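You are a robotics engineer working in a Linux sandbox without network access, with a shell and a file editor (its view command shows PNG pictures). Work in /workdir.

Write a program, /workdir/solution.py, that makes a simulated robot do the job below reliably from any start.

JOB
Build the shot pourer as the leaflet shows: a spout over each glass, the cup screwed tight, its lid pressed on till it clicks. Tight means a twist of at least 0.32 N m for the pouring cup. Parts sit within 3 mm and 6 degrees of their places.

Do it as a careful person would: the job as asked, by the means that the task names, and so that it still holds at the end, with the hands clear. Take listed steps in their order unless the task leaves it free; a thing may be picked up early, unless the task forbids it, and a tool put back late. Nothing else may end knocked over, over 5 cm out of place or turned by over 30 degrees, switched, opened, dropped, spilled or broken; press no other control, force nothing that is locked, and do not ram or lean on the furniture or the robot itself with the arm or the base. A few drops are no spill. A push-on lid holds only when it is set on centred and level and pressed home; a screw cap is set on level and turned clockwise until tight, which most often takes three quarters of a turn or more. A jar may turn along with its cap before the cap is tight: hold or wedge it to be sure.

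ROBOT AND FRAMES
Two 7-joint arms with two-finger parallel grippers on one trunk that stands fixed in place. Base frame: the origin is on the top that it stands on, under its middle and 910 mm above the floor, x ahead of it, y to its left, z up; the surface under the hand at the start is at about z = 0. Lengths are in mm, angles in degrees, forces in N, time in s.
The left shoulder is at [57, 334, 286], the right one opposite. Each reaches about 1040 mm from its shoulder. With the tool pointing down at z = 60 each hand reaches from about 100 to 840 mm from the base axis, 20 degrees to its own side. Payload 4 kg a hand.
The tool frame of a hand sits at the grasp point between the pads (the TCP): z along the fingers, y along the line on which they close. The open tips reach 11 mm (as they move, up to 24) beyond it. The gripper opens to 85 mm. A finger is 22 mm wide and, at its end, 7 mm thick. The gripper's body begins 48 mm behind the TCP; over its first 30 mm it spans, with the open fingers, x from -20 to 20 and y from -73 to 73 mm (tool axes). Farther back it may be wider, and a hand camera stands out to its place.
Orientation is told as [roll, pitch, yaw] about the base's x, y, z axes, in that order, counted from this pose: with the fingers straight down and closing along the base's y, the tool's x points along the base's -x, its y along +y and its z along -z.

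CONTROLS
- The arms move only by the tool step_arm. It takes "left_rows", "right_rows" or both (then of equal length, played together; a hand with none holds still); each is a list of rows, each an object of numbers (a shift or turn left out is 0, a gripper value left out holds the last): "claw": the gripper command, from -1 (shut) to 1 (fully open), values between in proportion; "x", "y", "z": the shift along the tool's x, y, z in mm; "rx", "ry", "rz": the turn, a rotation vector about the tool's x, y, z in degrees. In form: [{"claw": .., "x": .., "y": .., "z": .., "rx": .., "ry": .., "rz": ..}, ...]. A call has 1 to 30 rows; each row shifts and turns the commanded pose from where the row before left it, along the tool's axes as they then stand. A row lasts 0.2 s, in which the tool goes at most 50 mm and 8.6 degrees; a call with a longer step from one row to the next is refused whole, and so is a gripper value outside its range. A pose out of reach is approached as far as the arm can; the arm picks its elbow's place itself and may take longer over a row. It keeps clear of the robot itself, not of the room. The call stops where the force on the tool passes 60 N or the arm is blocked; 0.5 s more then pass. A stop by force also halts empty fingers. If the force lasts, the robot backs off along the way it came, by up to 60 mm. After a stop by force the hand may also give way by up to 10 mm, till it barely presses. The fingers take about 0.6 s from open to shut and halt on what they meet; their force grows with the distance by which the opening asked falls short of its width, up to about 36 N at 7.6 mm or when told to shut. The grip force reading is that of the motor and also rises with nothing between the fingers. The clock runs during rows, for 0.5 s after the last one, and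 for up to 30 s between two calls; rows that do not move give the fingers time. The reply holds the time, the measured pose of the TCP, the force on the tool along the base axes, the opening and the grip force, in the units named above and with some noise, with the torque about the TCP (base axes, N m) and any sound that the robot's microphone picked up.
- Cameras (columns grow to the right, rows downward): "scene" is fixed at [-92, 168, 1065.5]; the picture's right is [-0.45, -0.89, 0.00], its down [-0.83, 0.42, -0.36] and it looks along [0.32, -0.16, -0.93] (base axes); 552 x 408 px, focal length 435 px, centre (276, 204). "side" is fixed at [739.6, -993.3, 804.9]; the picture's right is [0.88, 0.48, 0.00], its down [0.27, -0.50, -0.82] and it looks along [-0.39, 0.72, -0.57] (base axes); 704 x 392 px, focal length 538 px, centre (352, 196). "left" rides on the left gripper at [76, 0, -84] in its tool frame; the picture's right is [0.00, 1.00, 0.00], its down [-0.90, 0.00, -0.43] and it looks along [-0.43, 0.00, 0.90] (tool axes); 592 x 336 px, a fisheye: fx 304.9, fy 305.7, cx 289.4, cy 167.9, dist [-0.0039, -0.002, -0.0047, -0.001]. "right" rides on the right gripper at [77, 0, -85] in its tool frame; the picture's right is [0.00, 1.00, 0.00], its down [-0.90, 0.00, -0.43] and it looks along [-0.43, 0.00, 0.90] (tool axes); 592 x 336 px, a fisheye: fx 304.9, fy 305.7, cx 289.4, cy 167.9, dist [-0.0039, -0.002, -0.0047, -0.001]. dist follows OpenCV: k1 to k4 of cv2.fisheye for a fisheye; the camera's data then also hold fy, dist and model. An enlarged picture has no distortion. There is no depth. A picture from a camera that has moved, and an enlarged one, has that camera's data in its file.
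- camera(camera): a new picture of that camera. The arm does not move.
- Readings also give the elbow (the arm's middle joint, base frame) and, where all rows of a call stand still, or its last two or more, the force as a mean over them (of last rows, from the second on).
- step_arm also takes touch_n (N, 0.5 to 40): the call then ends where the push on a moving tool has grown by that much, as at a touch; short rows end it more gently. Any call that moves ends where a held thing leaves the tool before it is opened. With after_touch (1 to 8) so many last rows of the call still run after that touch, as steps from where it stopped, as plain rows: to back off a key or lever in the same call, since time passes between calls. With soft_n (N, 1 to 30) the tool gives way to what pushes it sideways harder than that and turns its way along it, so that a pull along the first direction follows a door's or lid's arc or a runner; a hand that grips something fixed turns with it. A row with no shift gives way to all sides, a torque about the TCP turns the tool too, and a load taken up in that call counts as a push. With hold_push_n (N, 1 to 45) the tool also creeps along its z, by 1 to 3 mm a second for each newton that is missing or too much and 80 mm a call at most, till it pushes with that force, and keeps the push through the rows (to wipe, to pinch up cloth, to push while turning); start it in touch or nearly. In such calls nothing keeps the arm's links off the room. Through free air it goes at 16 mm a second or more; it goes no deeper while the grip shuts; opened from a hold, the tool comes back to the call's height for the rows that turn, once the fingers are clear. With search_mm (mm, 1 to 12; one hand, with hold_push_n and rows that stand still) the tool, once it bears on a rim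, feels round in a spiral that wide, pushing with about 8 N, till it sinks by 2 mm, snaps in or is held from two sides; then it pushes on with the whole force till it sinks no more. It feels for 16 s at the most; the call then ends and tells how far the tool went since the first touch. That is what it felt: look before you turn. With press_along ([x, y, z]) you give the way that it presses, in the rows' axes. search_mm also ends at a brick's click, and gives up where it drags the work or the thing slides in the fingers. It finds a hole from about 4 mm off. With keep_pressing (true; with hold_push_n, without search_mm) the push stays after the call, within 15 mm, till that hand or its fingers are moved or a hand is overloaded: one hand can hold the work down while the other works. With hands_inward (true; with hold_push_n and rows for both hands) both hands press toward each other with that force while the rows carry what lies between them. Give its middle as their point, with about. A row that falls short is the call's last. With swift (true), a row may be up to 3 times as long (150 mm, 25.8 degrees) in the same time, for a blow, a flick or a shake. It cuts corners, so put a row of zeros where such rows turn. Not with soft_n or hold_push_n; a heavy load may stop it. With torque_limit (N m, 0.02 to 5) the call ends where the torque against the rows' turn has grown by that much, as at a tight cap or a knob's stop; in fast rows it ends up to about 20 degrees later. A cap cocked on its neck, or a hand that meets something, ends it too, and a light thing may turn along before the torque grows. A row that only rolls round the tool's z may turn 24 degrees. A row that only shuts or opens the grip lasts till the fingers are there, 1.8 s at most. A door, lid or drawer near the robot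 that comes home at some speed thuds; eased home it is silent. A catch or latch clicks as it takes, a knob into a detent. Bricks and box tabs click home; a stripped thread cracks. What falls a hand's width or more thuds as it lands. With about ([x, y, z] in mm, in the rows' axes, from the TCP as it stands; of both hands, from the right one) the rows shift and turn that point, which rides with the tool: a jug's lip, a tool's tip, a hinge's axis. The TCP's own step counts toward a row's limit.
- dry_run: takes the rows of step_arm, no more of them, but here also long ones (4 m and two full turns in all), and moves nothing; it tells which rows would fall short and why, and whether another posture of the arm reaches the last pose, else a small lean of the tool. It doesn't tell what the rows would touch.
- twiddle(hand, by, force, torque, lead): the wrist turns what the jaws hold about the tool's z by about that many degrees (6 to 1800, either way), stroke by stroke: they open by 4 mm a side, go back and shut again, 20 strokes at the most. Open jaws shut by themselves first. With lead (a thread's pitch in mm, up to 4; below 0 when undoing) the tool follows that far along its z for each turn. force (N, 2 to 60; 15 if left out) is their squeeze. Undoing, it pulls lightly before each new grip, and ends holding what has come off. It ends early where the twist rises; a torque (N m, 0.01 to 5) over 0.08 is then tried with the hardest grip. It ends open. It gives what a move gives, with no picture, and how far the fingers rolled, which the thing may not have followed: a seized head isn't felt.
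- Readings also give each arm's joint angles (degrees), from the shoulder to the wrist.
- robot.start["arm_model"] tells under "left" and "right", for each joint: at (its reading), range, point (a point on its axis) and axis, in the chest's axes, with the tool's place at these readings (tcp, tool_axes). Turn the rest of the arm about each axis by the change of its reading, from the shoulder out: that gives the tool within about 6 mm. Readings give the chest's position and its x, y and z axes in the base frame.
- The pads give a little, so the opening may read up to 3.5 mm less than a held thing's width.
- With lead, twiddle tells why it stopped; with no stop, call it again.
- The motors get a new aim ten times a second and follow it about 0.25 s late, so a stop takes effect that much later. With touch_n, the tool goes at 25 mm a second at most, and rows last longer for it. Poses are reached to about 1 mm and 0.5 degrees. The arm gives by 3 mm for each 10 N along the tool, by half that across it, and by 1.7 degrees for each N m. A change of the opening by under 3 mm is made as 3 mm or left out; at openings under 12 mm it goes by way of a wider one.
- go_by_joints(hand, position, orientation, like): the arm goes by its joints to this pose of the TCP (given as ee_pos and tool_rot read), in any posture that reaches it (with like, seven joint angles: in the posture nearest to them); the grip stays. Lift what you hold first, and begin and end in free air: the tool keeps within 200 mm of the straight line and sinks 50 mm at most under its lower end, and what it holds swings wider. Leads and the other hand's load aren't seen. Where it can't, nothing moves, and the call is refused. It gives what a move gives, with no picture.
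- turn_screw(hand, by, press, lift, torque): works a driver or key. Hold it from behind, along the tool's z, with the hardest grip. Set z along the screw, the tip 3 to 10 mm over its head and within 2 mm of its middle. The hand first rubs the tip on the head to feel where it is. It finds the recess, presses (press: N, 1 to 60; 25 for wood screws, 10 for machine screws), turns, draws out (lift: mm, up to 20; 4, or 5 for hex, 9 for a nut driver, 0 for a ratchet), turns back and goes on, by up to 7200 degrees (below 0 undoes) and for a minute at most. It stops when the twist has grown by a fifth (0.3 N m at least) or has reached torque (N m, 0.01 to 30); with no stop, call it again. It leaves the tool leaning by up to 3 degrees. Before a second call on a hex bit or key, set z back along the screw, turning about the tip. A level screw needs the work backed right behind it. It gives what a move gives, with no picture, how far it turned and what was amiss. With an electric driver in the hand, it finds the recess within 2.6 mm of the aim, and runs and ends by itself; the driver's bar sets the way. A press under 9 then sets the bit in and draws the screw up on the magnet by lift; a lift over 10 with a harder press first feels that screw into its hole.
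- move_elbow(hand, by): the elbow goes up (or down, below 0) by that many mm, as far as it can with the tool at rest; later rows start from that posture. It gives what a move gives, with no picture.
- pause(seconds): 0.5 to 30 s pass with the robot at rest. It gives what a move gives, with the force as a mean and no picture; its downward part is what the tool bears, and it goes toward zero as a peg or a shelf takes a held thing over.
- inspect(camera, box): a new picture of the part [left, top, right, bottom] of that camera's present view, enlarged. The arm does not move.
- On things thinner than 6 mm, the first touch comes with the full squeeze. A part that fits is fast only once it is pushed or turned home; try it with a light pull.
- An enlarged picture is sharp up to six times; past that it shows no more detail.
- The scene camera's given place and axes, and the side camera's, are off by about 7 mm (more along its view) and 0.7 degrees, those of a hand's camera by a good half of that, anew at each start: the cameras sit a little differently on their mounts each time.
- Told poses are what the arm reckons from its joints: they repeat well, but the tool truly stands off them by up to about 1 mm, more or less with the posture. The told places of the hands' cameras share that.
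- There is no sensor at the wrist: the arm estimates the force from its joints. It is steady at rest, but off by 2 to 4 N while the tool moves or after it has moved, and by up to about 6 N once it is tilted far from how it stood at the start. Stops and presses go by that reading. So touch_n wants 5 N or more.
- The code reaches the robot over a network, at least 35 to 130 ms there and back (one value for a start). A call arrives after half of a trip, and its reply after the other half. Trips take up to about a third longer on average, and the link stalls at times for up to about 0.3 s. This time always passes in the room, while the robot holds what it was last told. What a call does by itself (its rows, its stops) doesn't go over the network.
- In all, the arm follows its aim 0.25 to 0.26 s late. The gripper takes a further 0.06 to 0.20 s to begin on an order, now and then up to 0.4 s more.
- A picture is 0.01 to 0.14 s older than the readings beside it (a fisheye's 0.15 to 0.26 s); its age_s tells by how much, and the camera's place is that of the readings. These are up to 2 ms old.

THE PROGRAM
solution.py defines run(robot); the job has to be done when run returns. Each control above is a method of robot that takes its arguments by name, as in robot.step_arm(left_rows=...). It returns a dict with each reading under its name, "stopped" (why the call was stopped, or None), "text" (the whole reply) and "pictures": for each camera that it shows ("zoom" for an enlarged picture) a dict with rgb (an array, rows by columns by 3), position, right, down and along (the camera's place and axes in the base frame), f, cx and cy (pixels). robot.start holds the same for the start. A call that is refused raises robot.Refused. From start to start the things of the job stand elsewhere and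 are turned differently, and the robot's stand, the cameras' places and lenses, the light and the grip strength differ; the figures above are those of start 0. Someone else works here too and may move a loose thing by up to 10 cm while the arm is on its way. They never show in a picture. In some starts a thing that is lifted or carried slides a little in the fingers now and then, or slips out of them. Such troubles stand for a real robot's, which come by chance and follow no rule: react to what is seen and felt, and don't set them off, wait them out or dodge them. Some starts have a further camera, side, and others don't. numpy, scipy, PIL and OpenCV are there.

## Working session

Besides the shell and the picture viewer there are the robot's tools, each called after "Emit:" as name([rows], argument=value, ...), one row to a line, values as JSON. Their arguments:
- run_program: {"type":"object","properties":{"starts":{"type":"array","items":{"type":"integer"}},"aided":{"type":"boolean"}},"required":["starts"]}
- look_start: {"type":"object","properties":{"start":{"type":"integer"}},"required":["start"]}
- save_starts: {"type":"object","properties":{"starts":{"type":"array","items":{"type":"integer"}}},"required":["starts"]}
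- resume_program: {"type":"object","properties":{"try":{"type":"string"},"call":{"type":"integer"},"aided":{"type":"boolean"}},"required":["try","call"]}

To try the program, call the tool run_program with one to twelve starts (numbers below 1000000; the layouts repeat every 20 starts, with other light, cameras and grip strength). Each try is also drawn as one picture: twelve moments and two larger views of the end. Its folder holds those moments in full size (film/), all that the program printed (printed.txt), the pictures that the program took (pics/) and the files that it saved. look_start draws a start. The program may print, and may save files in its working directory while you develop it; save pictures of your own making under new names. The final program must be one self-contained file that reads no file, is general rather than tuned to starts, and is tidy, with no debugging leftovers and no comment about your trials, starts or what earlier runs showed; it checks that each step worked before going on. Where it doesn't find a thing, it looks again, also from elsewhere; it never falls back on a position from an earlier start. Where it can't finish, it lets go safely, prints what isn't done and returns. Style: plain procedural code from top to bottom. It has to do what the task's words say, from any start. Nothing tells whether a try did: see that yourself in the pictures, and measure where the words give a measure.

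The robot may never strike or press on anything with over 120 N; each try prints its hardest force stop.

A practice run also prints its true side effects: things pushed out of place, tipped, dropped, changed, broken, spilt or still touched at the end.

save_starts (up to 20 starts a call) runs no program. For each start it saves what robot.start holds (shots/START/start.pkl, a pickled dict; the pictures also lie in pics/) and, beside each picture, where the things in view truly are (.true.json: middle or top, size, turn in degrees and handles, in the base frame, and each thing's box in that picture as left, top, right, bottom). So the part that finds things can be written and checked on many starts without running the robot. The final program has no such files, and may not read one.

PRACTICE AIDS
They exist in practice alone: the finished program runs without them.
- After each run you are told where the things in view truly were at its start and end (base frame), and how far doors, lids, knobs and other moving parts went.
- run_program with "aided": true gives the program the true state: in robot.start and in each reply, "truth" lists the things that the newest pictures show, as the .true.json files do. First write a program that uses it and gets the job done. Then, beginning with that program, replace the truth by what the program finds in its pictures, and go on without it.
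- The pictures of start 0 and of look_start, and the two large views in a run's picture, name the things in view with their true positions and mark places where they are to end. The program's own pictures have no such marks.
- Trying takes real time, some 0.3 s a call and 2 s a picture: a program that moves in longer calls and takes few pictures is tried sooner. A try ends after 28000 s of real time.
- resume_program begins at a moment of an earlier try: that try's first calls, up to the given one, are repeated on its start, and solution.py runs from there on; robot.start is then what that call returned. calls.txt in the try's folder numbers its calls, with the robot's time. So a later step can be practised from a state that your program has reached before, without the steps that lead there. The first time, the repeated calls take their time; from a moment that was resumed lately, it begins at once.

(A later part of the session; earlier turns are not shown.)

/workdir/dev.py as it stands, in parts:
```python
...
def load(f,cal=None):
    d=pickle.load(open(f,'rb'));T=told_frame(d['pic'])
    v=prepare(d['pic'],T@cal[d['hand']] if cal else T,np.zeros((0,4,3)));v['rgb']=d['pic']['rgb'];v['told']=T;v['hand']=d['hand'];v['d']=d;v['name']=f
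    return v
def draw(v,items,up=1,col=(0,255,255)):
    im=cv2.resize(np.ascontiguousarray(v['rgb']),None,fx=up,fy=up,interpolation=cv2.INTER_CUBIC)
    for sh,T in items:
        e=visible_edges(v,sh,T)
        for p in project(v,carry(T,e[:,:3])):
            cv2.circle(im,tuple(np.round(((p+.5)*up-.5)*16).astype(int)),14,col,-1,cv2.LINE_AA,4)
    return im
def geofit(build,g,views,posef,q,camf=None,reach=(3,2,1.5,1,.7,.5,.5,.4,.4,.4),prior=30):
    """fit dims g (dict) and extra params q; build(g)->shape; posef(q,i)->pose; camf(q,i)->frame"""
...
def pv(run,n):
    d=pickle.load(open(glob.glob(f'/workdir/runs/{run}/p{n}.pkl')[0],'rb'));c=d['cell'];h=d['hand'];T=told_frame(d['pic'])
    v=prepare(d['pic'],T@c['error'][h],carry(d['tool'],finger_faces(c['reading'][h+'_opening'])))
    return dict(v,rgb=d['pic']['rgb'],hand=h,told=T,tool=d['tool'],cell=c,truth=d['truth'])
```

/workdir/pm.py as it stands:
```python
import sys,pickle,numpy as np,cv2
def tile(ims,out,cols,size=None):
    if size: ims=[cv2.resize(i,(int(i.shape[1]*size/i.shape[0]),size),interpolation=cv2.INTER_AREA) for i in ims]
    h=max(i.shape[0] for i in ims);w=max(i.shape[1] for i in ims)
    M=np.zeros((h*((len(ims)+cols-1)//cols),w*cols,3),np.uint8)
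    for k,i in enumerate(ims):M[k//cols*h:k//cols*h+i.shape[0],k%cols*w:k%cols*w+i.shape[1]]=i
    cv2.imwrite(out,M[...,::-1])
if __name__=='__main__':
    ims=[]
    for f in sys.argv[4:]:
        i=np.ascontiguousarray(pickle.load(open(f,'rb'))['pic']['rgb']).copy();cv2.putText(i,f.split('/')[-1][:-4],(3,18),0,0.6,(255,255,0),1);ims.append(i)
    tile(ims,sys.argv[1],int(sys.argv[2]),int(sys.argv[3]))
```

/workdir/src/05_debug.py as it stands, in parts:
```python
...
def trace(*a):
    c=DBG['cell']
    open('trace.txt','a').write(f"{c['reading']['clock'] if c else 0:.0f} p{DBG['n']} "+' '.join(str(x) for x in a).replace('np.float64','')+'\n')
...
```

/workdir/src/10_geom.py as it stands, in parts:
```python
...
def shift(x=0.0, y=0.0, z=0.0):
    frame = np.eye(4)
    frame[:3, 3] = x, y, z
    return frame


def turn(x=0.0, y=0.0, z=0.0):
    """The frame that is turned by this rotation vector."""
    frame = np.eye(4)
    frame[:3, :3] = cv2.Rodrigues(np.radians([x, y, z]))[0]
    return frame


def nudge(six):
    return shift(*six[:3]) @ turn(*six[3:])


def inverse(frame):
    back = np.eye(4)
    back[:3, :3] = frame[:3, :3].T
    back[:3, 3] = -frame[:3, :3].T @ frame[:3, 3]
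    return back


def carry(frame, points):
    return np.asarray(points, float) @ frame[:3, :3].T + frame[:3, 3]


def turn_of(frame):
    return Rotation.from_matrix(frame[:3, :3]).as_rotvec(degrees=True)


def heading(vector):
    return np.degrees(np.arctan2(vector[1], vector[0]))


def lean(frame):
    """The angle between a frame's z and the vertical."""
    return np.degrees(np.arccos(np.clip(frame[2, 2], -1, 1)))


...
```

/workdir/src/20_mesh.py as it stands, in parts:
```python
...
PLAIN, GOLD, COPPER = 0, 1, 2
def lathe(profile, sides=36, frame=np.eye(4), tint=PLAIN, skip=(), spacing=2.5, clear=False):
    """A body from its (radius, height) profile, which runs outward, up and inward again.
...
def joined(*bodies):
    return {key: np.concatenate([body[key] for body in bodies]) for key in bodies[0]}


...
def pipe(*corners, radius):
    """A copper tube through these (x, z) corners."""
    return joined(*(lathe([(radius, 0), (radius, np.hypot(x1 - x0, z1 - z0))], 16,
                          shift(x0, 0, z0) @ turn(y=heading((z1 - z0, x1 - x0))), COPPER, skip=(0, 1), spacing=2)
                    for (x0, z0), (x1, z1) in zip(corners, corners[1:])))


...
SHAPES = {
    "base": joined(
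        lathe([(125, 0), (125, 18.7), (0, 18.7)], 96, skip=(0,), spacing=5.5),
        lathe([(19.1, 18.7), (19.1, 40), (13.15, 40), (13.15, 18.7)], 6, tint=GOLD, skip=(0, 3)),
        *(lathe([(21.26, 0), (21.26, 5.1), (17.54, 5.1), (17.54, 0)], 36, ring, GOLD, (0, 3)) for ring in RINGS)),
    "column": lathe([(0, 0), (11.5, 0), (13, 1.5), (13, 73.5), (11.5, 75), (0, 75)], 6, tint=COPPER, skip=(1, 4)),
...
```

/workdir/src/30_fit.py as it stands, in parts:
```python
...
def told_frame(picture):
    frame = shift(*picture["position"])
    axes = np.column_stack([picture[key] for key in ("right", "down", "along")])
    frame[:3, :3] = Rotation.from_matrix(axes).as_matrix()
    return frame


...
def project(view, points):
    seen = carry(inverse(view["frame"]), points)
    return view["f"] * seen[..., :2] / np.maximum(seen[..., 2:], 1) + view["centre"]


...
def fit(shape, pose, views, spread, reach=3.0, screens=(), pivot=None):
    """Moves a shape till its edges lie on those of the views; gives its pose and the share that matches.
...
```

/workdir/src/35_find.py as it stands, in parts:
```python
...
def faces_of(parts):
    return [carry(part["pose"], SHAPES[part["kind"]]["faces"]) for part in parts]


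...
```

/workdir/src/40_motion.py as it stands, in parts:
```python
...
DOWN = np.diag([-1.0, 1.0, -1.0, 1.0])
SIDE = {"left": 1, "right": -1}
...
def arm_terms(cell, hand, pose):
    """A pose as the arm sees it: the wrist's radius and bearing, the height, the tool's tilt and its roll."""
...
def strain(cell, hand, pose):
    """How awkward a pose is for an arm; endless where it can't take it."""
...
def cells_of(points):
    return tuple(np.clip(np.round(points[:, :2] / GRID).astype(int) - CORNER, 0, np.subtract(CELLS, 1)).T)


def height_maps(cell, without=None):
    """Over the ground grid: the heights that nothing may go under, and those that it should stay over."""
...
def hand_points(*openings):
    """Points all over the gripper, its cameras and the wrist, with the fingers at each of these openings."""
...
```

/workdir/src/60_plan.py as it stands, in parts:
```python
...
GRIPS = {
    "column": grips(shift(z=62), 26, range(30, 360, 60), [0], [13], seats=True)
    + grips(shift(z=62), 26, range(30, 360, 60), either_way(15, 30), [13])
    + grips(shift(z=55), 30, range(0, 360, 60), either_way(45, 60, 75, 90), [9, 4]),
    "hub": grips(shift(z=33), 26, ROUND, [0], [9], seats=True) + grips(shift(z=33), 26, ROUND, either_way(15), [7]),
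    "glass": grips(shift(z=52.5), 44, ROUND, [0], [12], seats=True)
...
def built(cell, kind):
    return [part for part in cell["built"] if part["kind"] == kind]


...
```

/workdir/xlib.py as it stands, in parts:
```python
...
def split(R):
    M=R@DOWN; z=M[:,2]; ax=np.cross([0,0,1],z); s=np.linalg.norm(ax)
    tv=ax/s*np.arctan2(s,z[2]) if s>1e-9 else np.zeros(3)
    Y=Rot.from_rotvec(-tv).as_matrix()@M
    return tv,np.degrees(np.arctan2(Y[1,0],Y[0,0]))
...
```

```bash
cd /workdir; for s in 0 2 5; do echo "== $s"; grep -n "MISHAP" runs/010_start$s/trace.txt | cut -c1-200; done; echo; sed -n 1,60p runs/010_start2/trace.txt | cut -c1-150 | grep -v "  line"
```

```text
== 0
186:462 p106 MISHAP spout it won't go into its seat
240:609 p141 MISHAP spout no hand can get hold of it
246:650 p151 MISHAP spout no hand can get hold of it
250:687 p160 MISHAP spout no hand can get hold of it
256:726 p170 MISHAP spout no hand can get hold of it
288:822 p192 MISHAP spout the fingers did not close on it
291:824 p192 MISHAP spout the left hand has no way to [321. 171. 395.]
294:826 p192 MISHAP spout the left hand has no way to [261. 211. 355.]
== 2
65:202 p31 MISHAP hub it looks different each time
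124:330 p46 MISHAP hub it looks different each time
189:452 p61 MISHAP hub it looks different each time
248:572 p76 MISHAP hub it looks different each time
307:699 p91 MISHAP hub it looks different each time
372:828 p106 MISHAP hub it looks different each time
431:955 p121 MISHAP hub it looks different each time
490:1082 p136 MISHAP hub it looks different each time
== 5
191:445 p83 MISHAP glass it looks different each time
256:552 p98 MISHAP glass it looks different each time
321:660 p113 MISHAP glass it looks different each time
386:770 p128 MISHAP glass it looks different each time
451:880 p143 MISHAP glass it looks different each time
516:992 p158 MISHAP glass it looks different each time
581:1102 p173 MISHAP glass it looks different each time
646:1214 p188 MISHAP glass it looks different each time

48 p8 cal 8 [340.14  19.75   0.17  29.68   0.47  -1.13  -5.3    0.09  -0.17   0.29   2.86   5.95   2.9   -0.08  -0.39   0.21] 0.5
64 p16 survey [441.  20.] [('hu', 82, 297, 414, 0), ('cu', 68, 450, -204, 0), ('sp', 87, 280, -281, 8), ('sp', 76, 139, 57, 8), ('sp', 86, 202, -281, 
64 p16 plan column left 13 seat [511. 304.  82.] lean 0 w 26
86 p17  high (0.92, 0.86) e[-0.7 -0.9 -0.1] t0/0
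86 p17 plan column left 4 seat [511. 304.  82.] lean 0 w 26
89 p18  close (0.93, 0.91) (0.82, 0.92) e[ 0.1 -0.8 -0.4] t0/0 e[ 0.  -0.7 -0.8] t0/0
89 p18 plan column left 1 seat [512. 304.  81.] lean 0 w 26
96 p18  grip 26.0 ((0.2996007868312299), (0.286608771135294))
98 p19  held 0.59 [ 0.5 -0.3 15.5] [0.5 0.4 0.2] e[ 0.9 -3.5  6.6] t1/1
104 p20  held 0.78 [-1.8 -0.1  7.3] [ 0.  -0.6  0.1] e[-0.2 -1.3 -0.9] t1/1
104 p21  carrier 0.91 [-0.6 -0.1 -0.6] [ 0.  0. -0.]
108 p21   lower6 [-0.4  0.7 16. ] [-2.2, -2.2, -1.4] [0.19, -0.28, 0.11] 26.0 TOUCH 
110 p21   lower16 [ 0.   0.1 -0.8] [-1.8, 2.1, 8.8] [0.14, 0.03, 0.19] 26.0  
110 p22  held 0.66 [ 0.2 -0.1 -0.5] [-0.1 -0.5  0.2] e[ 0.1 -1.3 -1.2] t1/0
110 p22  in 0 [ 0.5 -0.3  0.4]
113 p23  carrier 0.86 [-0.6 -0.1 -0.5] [ 0.  0. -0.]
113 p24  SEATED column 0.89 [0.3 0.2 0.4] e[-0.1 -0.7 -0.7] t0/0
113 p24 plan hub left 72 seat [298. 414.  54.] lean 0 w 26
118 p25  high (0.7, 0.99) e[-0.5 -0.6 -2.1] t0/0
118 p25 plan hub left 64 seat [297. 412.  55.] lean 0 w 26
122 p26  close (0.07, 0.25) (0.37, 0.99) e[37.  83.6 -2.3] t0/0 e[36.5 82.4 -2.1] t0/0
122 p26 plan hub left 61 seat [297. 412.  55.] lean 0 w 26
129 p27 gone hub [297. 412.  33.] (0.03, 0.11)
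129 p27  high (0.67, 0.98) e[-0.9 -1.5 -2.9] t0/0
137 p27 dry right [260. 328.  54.] right hand would fall short: row 19, 20, 21, 22, 23, 24, 25, 26 (row 19: joint 6 at its end (1 is at the shoulder);
137 p27 dry right [260. 328.  54.] right hand would fall short: row 19, 20, 21, 22, 23, 24, 25, 26 (row 19: joint 6 at its end (1 is at the shoulder);
137 p27 dry right [260. 328.  54.] right hand would fall short: row 19, 20, 21, 22, 23, 24, 25, 26 (row 19: joint 6 at its end (1 is at the shoulder);
137 p27 dry right [260. 328.  54.] right hand would fall short: row 19, 20, 21, 22, 23, 24, 25, 26 (row 19: joint 6 at its end (1 is at the shoulder);
137 p27 dry right [260. 328.  54.] right hand would fall short: row 19, 20, 21, 22, 23, 24, 25, 26 (row 19: joint 6 at its end (1 is at the shoulder);
137 p27 dry right [260. 328.  54.] right hand would fall short: row 19, 20, 21, 22, 23, 24, 25, 26 (row 19: joint 6 at its end (1 is at the shoulder);
137 p27 plan hub left 342 aside [264. 328.  56.] lean 14 w 26
143 p28  close (0.74, 0.93) (0.63, 0.97) e[ 0.8 -1.1 -1.2] t0/0 e[-0.7 -1.3 -2.4] t0/0
152 p28 dry right [260. 329.  55.] right hand would fall short: row 19, 20, 21, 22, 23, 24, 25, 26 (row 19: joint 6 at its end (1 is at the shoulder);
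152 p28 dry right [260. 329.  55.] right hand would fall short: row 19, 20, 21, 22, 23, 24, 25, 26 (row 19: joint 6 at its end (1 is at the shoulder);
152 p28 dry right [260. 329.  55.] right hand would fall short: row 19, 20, 21, 22, 23, 24, 25, 26 (row 19: joint 6 at its end (1 is at the shoulder);
152 p28 dry right [260. 329.  55.] right hand would fall short: row 19, 20, 21, 22, 23, 24, 25, 26 (row 19: joint 6 at its end (1 is at the shoulder);
152 p28 dry right [260. 329.  55.] right hand would fall short: row 19, 20, 21, 22, 23, 24, 25, 26 (row 19: joint 6 at its end (1 is at the shoulder);
152 p28 dry right [260. 329.  55.] right hand would fall short: row 19, 20, 21, 22, 23, 24, 25, 26 (row 19: joint 6 at its end (1 is at the shoulder);
152 p28 plan hub left 333 aside [265. 328.  56.] lean 15 w 26
159 p29  close (0.74, 0.93) (0.73, 0.93) e[ 0.6 -1.2 -1.5] t0/0 e[ 0.8 -1.2 -1.2] t0/0
169 p29 dry right [262. 329.  56.] right hand would fall short: row 19, 20, 21, 22, 23, 24, 25, 26 (row 19: joint 6 at its end (1 is at the shoulder);
169 p29 dry right [262. 329.  56.] right hand would fall short: row 19, 20, 21, 22, 23, 24, 25, 26 (row 19: joint 6 at its end (1 is at the shoulder);
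169 p29 dry right [262. 329.  56.] right hand would fall short: row 19, 20, 21, 22, 23, 24, 25, 26 (row 19: joint 6 at its end (1 is at the shoulder);
169 p29 dry right [262. 329.  56.] right hand would fall short: row 19, 20, 21, 22, 23, 24, 25, 26 (row 19: joint 6 at its end (1 is at the shoulder);
169 p29 dry right [262. 329.  56.] right hand would fall short: row 19, 20, 21, 22, 23, 24, 25, 26 (row 19: joint 6 at its end (1 is at the shoulder);
169 p29 dry right [262. 329.  56.] right hand would fall short: row 19, 20, 21, 22, 23, 24, 25, 26 (row 19: joint 6 at its end (1 is at the shoulder);
169 p29 plan hub left 332 aside [266. 328.  57.] lean 15 w 26
175 p30  close (0.73, 0.93) (0.72, 0.94) e[ 0.6 -1.2 -1.1] t0/0 e[ 0.7 -1.2 -1.3] t0/0
185 p30 dry right [262. 329.  56.] right hand would fall short: row 19, 20, 21, 22, 23, 24, 25, 26 (row 19: joint 6 at its end (1 is at the shoulder);
185 p30 dry right [262. 329.  56.] right hand would fall short: row 19, 20, 21, 22, 23, 24, 25, 26 (row 19: joint 6 at its end (1 is at the shoulder);
185 p30 dry right [262. 329.  56.] right hand would fall short: row 19, 20, 21, 22, 23, 24, 25, 26 (row 19: joint 6 at its end (1 is at the shoulder);
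185 p30 dry right [262. 329.  56.] right hand would fall short: row 19, 20, 21, 22, 23, 24, 25, 26 (row 19: joint 6 at its end (1 is at the shoulder);
185 p30 dry right [262. 329.  56.] right hand would fall short: row 19, 20, 21, 22, 23, 24, 25, 26 (row 19: joint 6 at its end (1 is at the shoulder);
185 p30 dry right [262. 329.  56.] right hand would fall short: row 19, 20, 21, 22, 23, 24, 25, 26 (row 19: joint 6 at its end (1 is at the shoulder);
185 p30 plan hub left 332 aside [266. 328.  57.] lean 15 w 26
192 p31  close (0.72, 0.93) (0.73, 0.93) e[ 0.6 -1.2 -1.1] t0/0 e[ 0.6 -1.1 -1.1] t0/0
202 p31 dry right [262. 329.  56.] right hand would fall short: row 19, 20, 21, 22, 23, 24, 25, 26 (row 19: joint 6 at its end (1 is at the shoulder);
202 p31 dry right [262. 329.  56.] right hand would fall short: row 19, 20, 21, 22, 23, 24, 25, 26 (row 19: joint 6 at its end (1 is at the shoulder);
202 p31 dry right [262. 329.  56.] right hand would fall short: row 19, 20, 21, 22, 23, 24, 25, 26 (row 19: joint 6 at its end (1 is at the shoulder);
```

```bash
cd /workdir && sed -n 150,294p runs/010_start0/trace.txt | grep -v "  line\| dry \|survey"| cut -c1-130 | sed -n '1,50p;78,140p'; echo; sed -n 160,191p runs/010_start5/trace.txt | cut -c1-190 | uniq -w 60 | tail -14
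```

```text
408 p91  held 0.96 [-0.5 -0.1 -0.9] [-0.   1.7 -1.2] e[-1.9  0.7 -0. ] t2/0
412 p92  held 0.9 [0.2 0.  0.5] [-0.1 -2.7  0.1] e[-1.3  0.8  0.3] t3/1
412 p93  carrier 0.8 [-0.4  0.9 -0.2] [ 0.3 -0.1  0.4]
420 p93   lower6 [0.  0.5 8.2] [0.5, 0.4, 0.8] [-0.25, 0.12, 0.13] 18.1 TOUCH 
422 p93   lower16 [-0.9 -0.1  7.2] [0.4, 0.1, 2.2] [-0.2, 0.48, -0.11] 18.1 TOUCH 
422 p94  held 0.81 [-0.1 -0.  -0. ] [-0.1  0.2  0.4] e[-1.9  0.8 -0. ] t0/1
422 p94  in 0 [1.  7.2 0.1]
424 p95  held 0.88 [ 0.  -0.   0.1] [-0.  -0.5  0.1] e[-1.6  0.8  0.6] t0/2
424 p96  carrier 0.8 [-0.7  0.4 -0.1] [ 0.2 -0.2 -0.1]
428 p96   lower6 [-0.2  0.   8. ] [0.5, 1.0, 0.8] [-0.14, 0.17, 0.01] 18.1 TOUCH 
429 p96   lower16 [-0.7 -0.2  6.7] [-2.0, -0.3, 2.2] [-0.24, -0.14, -0.08] 18.1 TOUCH 
429 p97  held 0.85 [-0.1 -0.   0. ] [0.  0.4 0.1] e[-2.1  1.1 -0.4] t1/2
429 p97  in 1 [0.6 6.7 0.5]
431 p98  held 0.9 [0. 0. 0.] [-0.  -0.4 -0. ] e[-1.8  0.3 -0.2] t0/2
431 p99  carrier 0.8 [-0.7  0.4 -0.2] [ 0.2 -0.2 -0. ]
436 p99   lower6 [-1.  -0.5  8.8] [-0.2, 0.2, 0.5] [-0.16, 0.17, 0.02] 18.1 TOUCH 
438 p99   lower16 [-0.7  0.   6.8] [0.2, -0.5, 3.3] [-0.23, 0.27, -0.04] 18.1 TOUCH 
438 p100  held 0.85 [-0. -0. -0.] [0.  0.3 0.1] e[-1.4  0.1 -0.5] t0/1
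438 p100  in 2 [0.6 6.8 0.2]
439 p101  held 0.89 [ 0.1  0.  -0. ] [-0.1 -0.4 -0. ] e[-2.4  0.4  0.5] t0/1
439 p102  carrier 0.79 [-1.   0.6 -0.1] [ 0.2 -0.2 -0.1]
448 p102   lower6 [-1.  -0.6  7.8] [0.4, -0.6, 1.5] [-0.13, 0.3, -0.08] 18.1 TOUCH 
450 p102   lower16 [-1.   0.   6.9] [-0.1, -0.4, 4.0] [-0.13, 0.22, -0.09] 18.1 TOUCH 
450 p103  held 0.86 [-0. -0. -0.] [-0.   0.4 -0. ] e[-1.9  0.2 -0.2] t1/2
450 p103  in 3 [0.9 6.9 0.4]
452 p104  held 0.88 [ 0.1  0.  -0.1] [-0.  -0.4 -0. ] e[-1.8  0.2  0.1] t1/2
452 p105  carrier 0.81 [-0.8  0.5 -0.3] [ 0.2 -0.2 -0. ]
459 p105   lower6 [-1.  -0.4  9.2] [1.1, 1.8, 1.1] [-0.43, 0.33, -0.05] 18.1 TOUCH 
460 p105   lower16 [-0.6  0.2  7. ] [-0.5, 0.1, 3.0] [-0.26, 0.15, 0.01] 18.1 TOUCH 
460 p106  held 0.85 [-0.1 -0.   0.1] [0.1 0.4 0.1] e[-1.5  0.7 -0.3] t1/1
460 p106  in 4 [0.8 6.9 0.5]
462 p106 MISHAP spout it won't go into its seat
468 p107  held 0.9 [-0.   0.  -0.6] [-0.   1.5 -0.1] e[-1.1  2.  -0. ] t2/1
471 p107  aside [ 367. -333.   11.] 0 tool 0 -1.2 stopped in row 6 (right hand): the force on the tool changed by as much as was a
503 p115 plan spout right 107 seat [ 364. -331.   43.] lean 6 w 18
507 p116  high (0.54, 0.99) e[-2.   1.7  5.1] t0/0
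507 p116 plan spout right 85 seat [ 366. -333.   43.] lean 0 w 18
510 p117  close (0.91, 0.97) (0.7, 0.99) e[-1.4  0.3  1.2] t0/0 e[-1.8  1.1  2.2] t0/0
510 p117 plan spout right 81 seat [ 366. -333.   40.] lean 0 w 18
516 p117  grip 18.1 ((0.604869107453763), (0.24124013896709132))
518 p118  held 0.93 [-2.6 -0.1  1.5] [0.  0.2 0.1] e[-1.7 -1.1 -0. ] t0/0
522 p119  held 0.87 [ 0.5  0.  -0.4] [-0.1 -1.4 -0.1] e[-1.1  1.3  0.6] t2/0
522 p120  carrier 0.66 [-0.5  0.   0.1] [ 0.3  0.  -0.2]
531 p120   lower6 [-0.3 -0.2 -0.5] [2.1, 0.6, 3.2] [-0.09, 0.31, 0.17] 18.1  
531 p121  held 0.81 [ 0.2  0.  -0.2] [ 0.  -0.6  0. ] e[-0.7  1.   0.5] t0/2
531 p121  in 0 [ 0.3 -0.2  0.6]
534 p122  carrier 0.72 [-0.2  0.3 -0.3] [0.1 0.1 1.7]
534 p123  SEATED spout 0.83 [0.4 0.1 0.7] e[-0.5  1.3  1.6] t1/3
540 p123 plan spout left 128 seat [ 165. -138.   43.] lean 8 w 18
547 p124  high (0.78, 0.99) e[0.8 1.  1.6] t9/0
601 p139 plan spout left 342 aside [149. -12.  37.] lean 3 w 18
607 p140  high (0.73, 0.98) e[ 0.1 -0.2  1.1] t8/9
607 p140 plan spout left 330 aside [150. -12.  37.] lean 4 w 18
609 p141  close (0.86, 0.96) (0.76, 0.98) e[ 0.4 -0.3  0.8] t7/9 e[-0.1 -0.6 -0.2] t7/9
609 p141 MISHAP spout no hand can get hold of it
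640 p149 plan spout left 345 aside [151. -15.  41.] lean 3 w 18
647 p150  high (0.66, 0.98) e[1.8 1.8 8.6] t10/9
647 p150 plan spout left 319 aside [150. -10.  41.] lean 2 w 18
650 p151  close (0.73, 0.91) (0.77, 1.0) e[3.1 1.8 6.6] t10/9 e[-0.3 -0.2 -0.9] t7/9
650 p151 MISHAP spout no hand can get hold of it
681 p159 plan spout left 353 aside [147. -14.  36.] lean 1 w 18
687 p160  high (0.74, 0.98) e[-0.5 -0.6  0.4] t9/9
687 p160 MISHAP spout no hand can get hold of it
718 p168 plan spout left 353 aside [148. -13.  37.] lean 2 w 18
724 p169  high (0.75, 0.99) e[-0.2 -0.8  0.6] t9/9
724 p169 plan spout left 329 aside [149. -13.  36.] lean 3 w 18
726 p170  close (0.87, 0.95) (0.8, 0.99) e[ 0.3 -0.4  0.3] t7/9 e[-0.  -0.6 -0.4] t7/9
726 p170 MISHAP spout no hand can get hold of it
757 p178 plan spout left 345 aside [151. -15.  41.] lean 3 w 18
764 p179  high (0.67, 1.0) e[1.9 1.3 8.6] t11/9
764 p179 plan spout left 321 aside [150. -10.  40.] lean 4 w 18
766 p180  close (0.7, 0.91) (0.73, 1.0) e[3.  1.8 6.8] t10/9 e[0.8 0.5 3.8] t12/9
766 p180 plan spout left 325 aside [149. -12.  38.] lean 0 w 18
773 p180  grip 18.1 ((0.16964501707077026), (0.3582687271234462))
775 p181  held 0.92 [-0.9  0.7  0.1] [ 0.1 -1.5  0.4] e[1.4 0.1 3.3] t11/9
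780 p182  held 0.94 [-2.3 -0.   2.6] [0.3 2.5 0. ] e[-0.5  0.8  2. ] t2/2
783 p182  aside [346. 280.  11.] 0 tool 12 1.6 stopped in row 6 (left hand): the force on the tool changed by as much as was asked
785 p182 plan spout left 87 seat [346. 280.  39.] lean 0 w 18
788 p183  high (0.81, 0.99) e[0.7 0.6 0.8] t0/0
788 p183 plan spout left 89 seat [347. 281.  39.] lean 0 w 18
791 p184  close (0.93, 0.98) (0.82, 0.98) e[0.4 0.2 0.9] t0/0 e[0.6 0.2 1.3] t0/0
791 p184 plan spout left 86 seat [347. 281.  40.] lean 0 w 18
796 p184  grip 18.1 ((0.5720089193403128), (0.23182246338689))
798 p185  held 0.97 [-0.9  0.7  0. ] [0.2 0.4 0.3] e[0.5 0.3 1.3] t0/0
802 p186  held 0.88 [-0.2  0.   0.1] [ 0.2  0.2 -0.1] e[0.  0.9 1.4] t0/0
802 p187  carrier 0.7 [ 1.7 -2.   0.3] [ 0.2  0.2 -0.1]
806 p187   lower6 [-0.2  0.1 -1.4] [-0.9, 2.2, 1.2] [-0.39, -0.22, 0.07] 18.1  
806 p188  held 0.83 [ 0.5 -0.  -0. ] [ 0.1 -1.1 -0. ] e[0.6 0.1 0.2] t1/0
806 p188  in 0 [ 0.1 -1.3  0.9]
809 p189  carrier 0.75 [ 1.6 -1.9  0.3] [0.3 0.4 0. ]
809 p190  SEATED spout 0.85 [0.4 0.5 1.6] e[ 0.6 -0.   2.2] t2/5
809 p190 plan spout left 389 aside [ 269. -357.   41.] lean 11 w 18
813 p191  high (0.79, 0.96) e[ 2.  -0.3  0.6] t8/0
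813 p191 plan spout left 180 seat [ 272. -359.   38.] lean 8 w 18
816 p192  close (0.92, 0.99) (0.65, 1.0) e[-0.3  0.7  1.5] t0/0 e[-0.4  1.1  0.8] t0/0
816 p192 plan spout left 377 aside [ 269. -356.   41.] lean 12 w 18
822 p192  grip 0.0 ((1.1925683083362832), (0.3218475841285921))
822 p192 MISHAP spout the fingers did not close on it
824 p192 MISHAP spout the left hand has no way to [321. 171. 395.]
826 p192 MISHAP spout the left hand has no way to [261. 211. 355.]

408 p80 dry right [179. 285.  72.] right hand would fall short: row 22, 23, 24 (row 22: joint 6 at its end (1 is at the shoulder); short by 22.0 mm and 1.0 degrees; another posture of the ar
408 p80 plan glass left 363 aside [184. 283.  73.] lean 24 w 44
413 p81  close (0.88, 0.8) (0.88, 0.89) e[-0.2  0.7  0.1] t1/0 e[-0.2  0.6  0.2] t1/0
420 p81 dry right [179. 285.  72.] right hand would fall short: row 22, 23, 24 (row 22: joint 6 at its end (1 is at the shoulder); short by 22.0 mm and 1.0 degrees; another posture of the ar
420 p81 plan glass left 363 aside [184. 284.  73.] lean 24 w 44
426 p82  close (0.88, 0.8) (0.88, 0.86) e[-0.1  0.7  0.2] t1/0 e[-0.1  0.7  0.1] t1/0
433 p82 dry right [179. 285.  72.] right hand would fall short: row 22, 23, 24 (row 22: joint 6 at its end (1 is at the shoulder); short by 22.0 mm and 1.0 degrees; another posture of the ar
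433 p82 plan glass left 363 aside [184. 284.  73.] lean 24 w 44
438 p83  close (0.88, 0.81) (0.88, 0.84) e[-0.2  0.6  0.2] t1/0 e[-0.1  0.7  0.2] t1/0
445 p83 dry right [179. 285.  72.] right hand would fall short: row 22, 23, 24 (row 22: joint 6 at its end (1 is at the shoulder); short by 22.0 mm and 1.0 degrees; another posture of the ar
445 p83 plan glass left 363 aside [184. 284.  73.] lean 24 w 44
445 p83 MISHAP glass it looks different each time
```

```bash
cd /workdir && cat > t1.py <<'E'
from dev import *
st=pickle.load(open('shots/0/start.pkl','rb'));m=st['arm_model']['left'];print(m['range'],np.round(m['point']).tolist(),m['tcp'])
v=pv('010_start0',141);cell=v['cell']
for part in cell['loose']:
  if part['kind']!='spout':continue
  print(part['pose'][:3,3],lean(part['pose']),heading(part['pose'][:3,0]))
  maps=height_maps(cell,without=part)
  for g in GRIPS['spout'][:16:1]:
    pose=part['pose']@g['frame'];pts=hand_points(g['width'],g['open']);P=carry(pose,pts);d=maps[0][cells_of(P)]-P[:,2]
    if g['cost']>0 and part['pose'][1,3]>-100:print(' ',int(lean(pose@DOWN)),[round(strain(cell,h,pose)) if strain(cell,h,pose)<1e9 else None for h in SIDE],[int(arm_terms(cell,h,pose)[5]) for h in SIDE],(d>0).sum(),pts[d.argmax()].round(),d.max().round(1))
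ims=[]
for n in (92,93,94):
    v=pv('010_start0',n);c=v['cell'];h=c['held'];P=v['tool']@h['pose'];it=[]
    if n!=93:it.append((SHAPES['spout'],fit(SHAPES['spout'],P,[v],(2,.7,2,1.5,4,4),3.0,pivot=v['tool']@shift(z=14))[0]))
    else:
        it.append((SHAPES['hub'],fit(SHAPES['hub'],built(c,'hub')[0]['pose'],[v],(2,2,1,1,1,1.5),3.0,faces_of(c['built'][3:]+[dict(h,pose=P)]))[0]))
    ims.append(draw(v,it))
tile(ims,'v/a.png',3,560)
E
python t1.py; grep -h " dry " runs/010*/trace.txt | sed 's/.*(row/(row/' | cut -c1-260 | sort | uniq -c | sort -rn | head -5
```

```text
[[-175.0, 175.0], [-126.0, 126.0], [-175.0, 175.0], [2.0, 145.0], [-175.0, 175.0], [-117.0, 117.0], [-175.0, 175.0]] [[60.0, 330.0, -128.0], [57.0, 334.0, 0.0], [147.0, 405.0, 177.0], [238.0, 465.0, 357.0], [393.0, 333.0, 312.0], [473.0, 268.0, 288.0], [473.0, 268.0, 121.0]] [472.9, 267.8, -21.4]
[149.74 -12.33   3.21] 7.774400271169885 32.06627792344153
  7 [9, 8] [113, 48] 27 [  88.   53. -136.] 843.5
  7 [14, 8] [293, 228] 7 [ -46.  -46. -236.] 739.2
  4 [5, 9] [103, 40] 2 [  88.   53. -136.] 822.1
  19 [21, 36] [122, 59] 95 [ 46.  46. -94.] 892.8
  16 [17, 24] [92, 33] 3 [-11. -16.  24.] 1.4
  31 [34, None] [129, 72] 135 [ 46.  46. -78.] 925.4
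  28 [29, 38] [81, 29] 18 [-66.   9. -83.] 10.5
  43 [46, None] [134, 85] 147 [ 20.  74. -50.] 948.1
[ 273.05 -359.65   10.38] 2.2426798989897964e-05 -39.90187633316915
    157 (row 22: joint 6 at its end (1 is at the shoulder); short by 11.0 mm and 1.0 degrees; another posture of the arm reaches the last pose)
    149 (row 19: joint 6 at its end (1 is at the shoulder); short by 79.0 mm and 2.0 degrees; another posture of the arm reaches the last pose)
     67 (row 22: joint 6 at its end (1 is at the shoulder); short by 12.0 mm and 1.0 degrees; another posture of the arm reaches the last pose)
     55 (row 22: joint 6 at its end (1 is at the shoulder); short by 22.0 mm and 2.0 degrees; another posture of the arm reaches the last pose)
     51 (row 19: joint 6 at its end (1 is at the shoulder); short by 79.0 mm and 0.0 degrees; another posture of the arm reaches the last pose)
```

View /workdir/v/a.png

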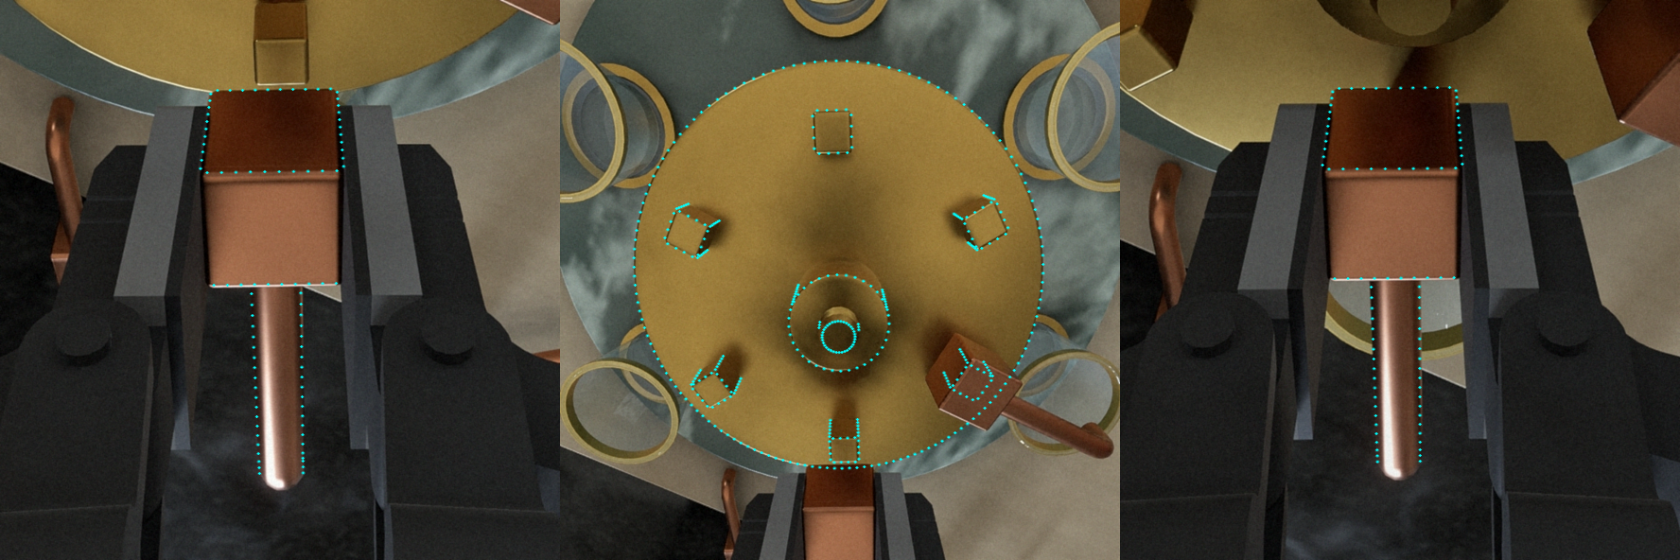

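```bash
cd /workdir && cat > t4.py <<'E'
from dev import *
st=pickle.load(open('shots/0/start.pkl','rb'));ims=[]
for cam in ('scene','side'):
    p=st['pictures'][cam];v=dict(frame=told_frame(p),f=p['f'],centre=np.array([p['cx'],p['cy']])-.5)
    im=cv2.resize(np.ascontiguousarray(p['rgb']),None,fx=3,fy=3,interpolation=cv2.INTER_CUBIC)
    im=(255*(im/255.)**.6).astype(np.uint8)
    for z in (0,100,200,300,400,500):
        for a in range(0,360,8):
            q=project(v,carry(turn(z=a),(55,0,z)));cv2.circle(im,tuple(((q+.5)*3).astype(int)),1,(0,255,255),-1)
    c=(project(v,np.array([0,0,200]))*3).astype(int)
    ims.append(cv2.getRectSubPix(im,(700,700),tuple(map(float,c))))
tile(ims,'v/a.png',2)
E
python t4.py
```

```text
(no output)
```

View /workdir/v/a.png

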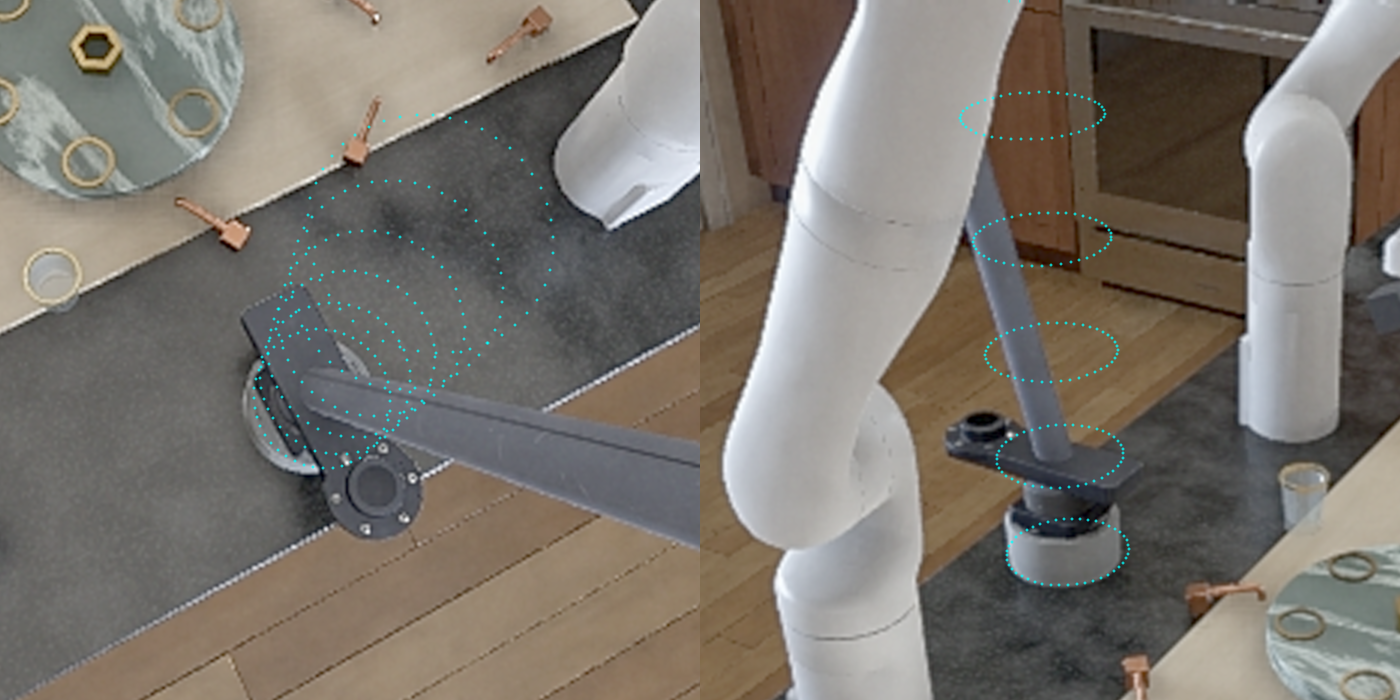

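```bash
cd /workdir && cat > t4.py <<'E'
from dev import *
ims=[]
for s in (0,1,2,3,4,5):
  st=pickle.load(open(f'shots/{s}/start.pkl','rb'))
  print(np.round(st['arm_model']['left']['point'][1]),np.round(st['arm_model']['right']['point'][1]),st['chest position'],list(st['pictures']))
  for cam in ('scene','side'):
    if cam not in st['pictures'] or len(ims)>7:continue
    p=st['pictures'][cam];v=dict(frame=told_frame(p),f=p['f'],centre=np.array([p['cx'],p['cy']])-.5)
    im=cv2.resize(np.ascontiguousarray(p['rgb']),None,fx=3,fy=3,interpolation=cv2.INTER_CUBIC)
    im=(255*(im/255.)**.6).astype(np.uint8)
    def ln(*P):
        q=((project(v,np.array(P,float))+.5)*3).astype(np.int32);cv2.polylines(im,[q],False,(0,255,255),1)
    ln((80,25,100),(80,-25,100),(-120,-25,100),(-120,25,100),(80,25,100));ln((0,0,100),(-100,0,400))
    ln(*[carry(turn(z=a),(52,0,0)) for a in range(0,361,10)])
    c=(project(v,np.array([0,0,130]))*3).astype(int)
    ims.append(cv2.getRectSubPix(im,(380,380),tuple(map(float,c))))
tile(ims,'v/a.png',4)
E
python t4.py
```

```text
[ 57. 334.   0.] [  60. -335.    0.] [-0.0, 0.1, 285.8] ['scene', 'right', 'left', 'side']
[ 57. 334.   0.] [  60. -335.    0.] [-0.1, 0.2, 285.7] ['scene', 'right', 'left', 'side']
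[ 57. 334.   0.] [  62. -335.    0.] [-0.1, 0.1, 285.8] ['scene', 'right', 'left', 'side']
[ 59. 335.   0.] [  57. -335.    0.] [-0.2, 0.0, 285.9] ['scene', 'right', 'left', 'side']
[ 57. 335.   0.] [  60. -335.    0.] [-0.1, -0.2, 285.8] ['scene', 'right', 'left', 'side']
[ 56. 334.   0.] [  62. -335.    0.] [0.1, -0.0, 285.9] ['scene', 'right', 'left', 'side']
```

View /workdir/v/a.png

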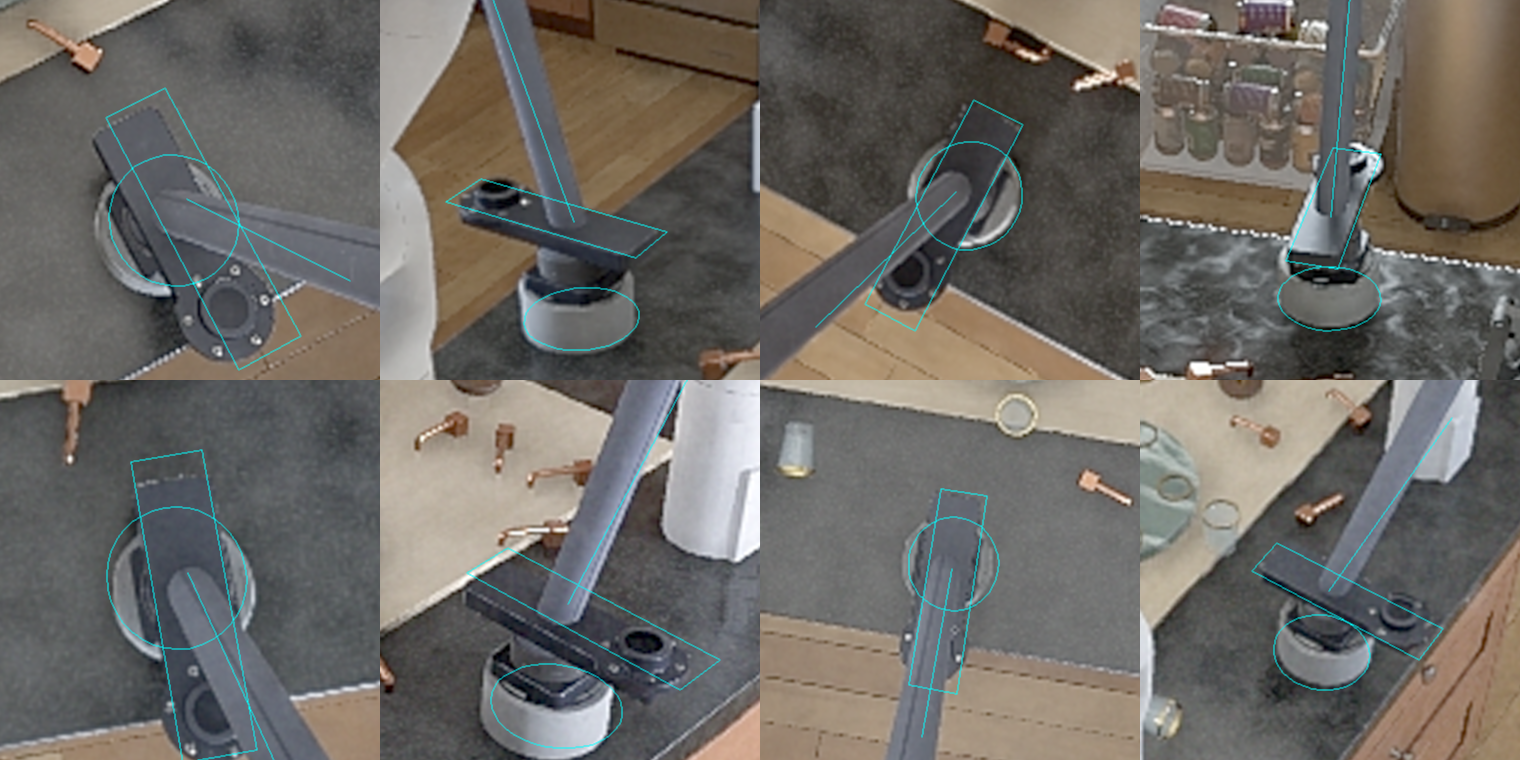

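```bash
cd /workdir && cat > t5.py <<'E'
from dev import *
import re
L=open('runs/010_start0/trace.txt').read().split('\n')
ns=[int(l.split()[1][1:]) for l in L if ' held ' in l]
V=[pv('010_start0',n) for n in ns];V=[v for v in V if v['cell']['held']['kind']=='spout']
V=V[0:3]+V[3:6:2]+V[14::2]
def build(g):
    return joined(
        lathe([(4.86, 1.5), (4.86, 0), (8.85, 0), (8.85, g['h']), (0, g['h'])], 4, tint=COPPER, skip=(0,), spacing=1.7),
        pipe((8.85, g['z0']), (47, g['z1']), (g['x2'], 12.6), (g['x3'], 7.5), (g['x3'], 0), radius=g['r']))
g=dict(h=19.3,z0=15,z1=13.5,x2=52,x3=54.2,r=3.05)
P=[];pv_=lambda v:v['tool']@shift(z=14)
for v in V:
    p,s=fit(build(g),v['tool']@v['cell']['held']['pose'],[v],(2,.7,2,1.5,4,4),3.0,pivot=pv_(v));P.append(p);print(round(s,2),end=' ')
n=len(V)
posef=lambda q,i:P[i]@shift(z=12)@nudge(q[6*i:6*i+6])@shift(z=-12)
g,q=geofit(build,g,V,posef,np.zeros(6*n),reach=(.7,.5,.5,.4,.3,.3,.3),prior=1.01)
for i,v in enumerate(V):
    p,s=fit(build(g),posef(q,i),[v],(2,.7,2,1.5,4,4),3.0,pivot=pv_(v))
    d=inverse(v['tool'])@p;print(v['hand'],round(s,2),d[:3,3],turn_of(d@DOWN),turn_of(p)[:2])
tile([draw(V[i],[(build(g),posef(q,i))]) for i in (0,2,3,n-3,n-2,n-1)],'v/a.png',3,500)
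E
python t5.py
```

```text
0.73 0.76 0.58 0.78 0.69 0.77 0.72 0.71 0.81 0.8 0.72 0.72 0.65 {'h': 19.29, 'z0': 15.21, 'z1': 13.77, 'x2': 51.7, 'x3': 53.57, 'r': 3.41} [ 0.07 -0.09 -0.08 -0.   -0.   -0.28  0.02  0.13 -0.02 -0.03  0.03  0.41  0.03 -0.17  0.01] rms 0.067
right 0.84 [-1.17 -0.11 29.59] [ 0.11 -1.05 -0.57] [-1.25 -0.71]
right 0.9 [-1.01 -0.05 29.67] [ 0.18  0.31 -0.75] [1.3  0.96]
right 0.73 [-0.88 -0.1  29.48] [ 0.08 -0.04 -0.88] [ 0.3  -0.17]
right 0.94 [-0.   -0.07 27.94] [ 0.02  1.86 -1.19] [2.34 0.59]
right 0.79 [-0.65  0.02 28.53] [-0.31 -0.76 -0.69] [ 0.51 -0.15]
right 0.88 [-0.15 -0.06 28.1 ] [-0.24  2.82 -0.52] [-4.26  2.37]
right 0.86 [-2.27 -0.04 30.11] [  2.03   0.02 179.97] [-0.07 -1.06]
left 0.87 [-0.89  0.7  28.15] [   2.15    0.17 -179.71] [0.78 1.1 ]
left 0.9 [-0.83  0.73 28.26] [   1.94    0.34 -179.89] [-1.08 -0.65]
left 0.83 [-0.13  0.62 27.77] [ 0.65 -1.46 -0.22] [-0.48 -0.58]
left 0.9 [ 0.33  0.68 34.21] [ -11.74    0.37 -179.29] [ 2.02 -7.52]
left 0.96 [-1.3   0.61 29.44] [  -0.1     0.52 -179.72] [0.19 0.07]
left 0.81 [-0.99  0.5  28.98] [   1.85    1.13 -179.76] [0.41 1.33]
```

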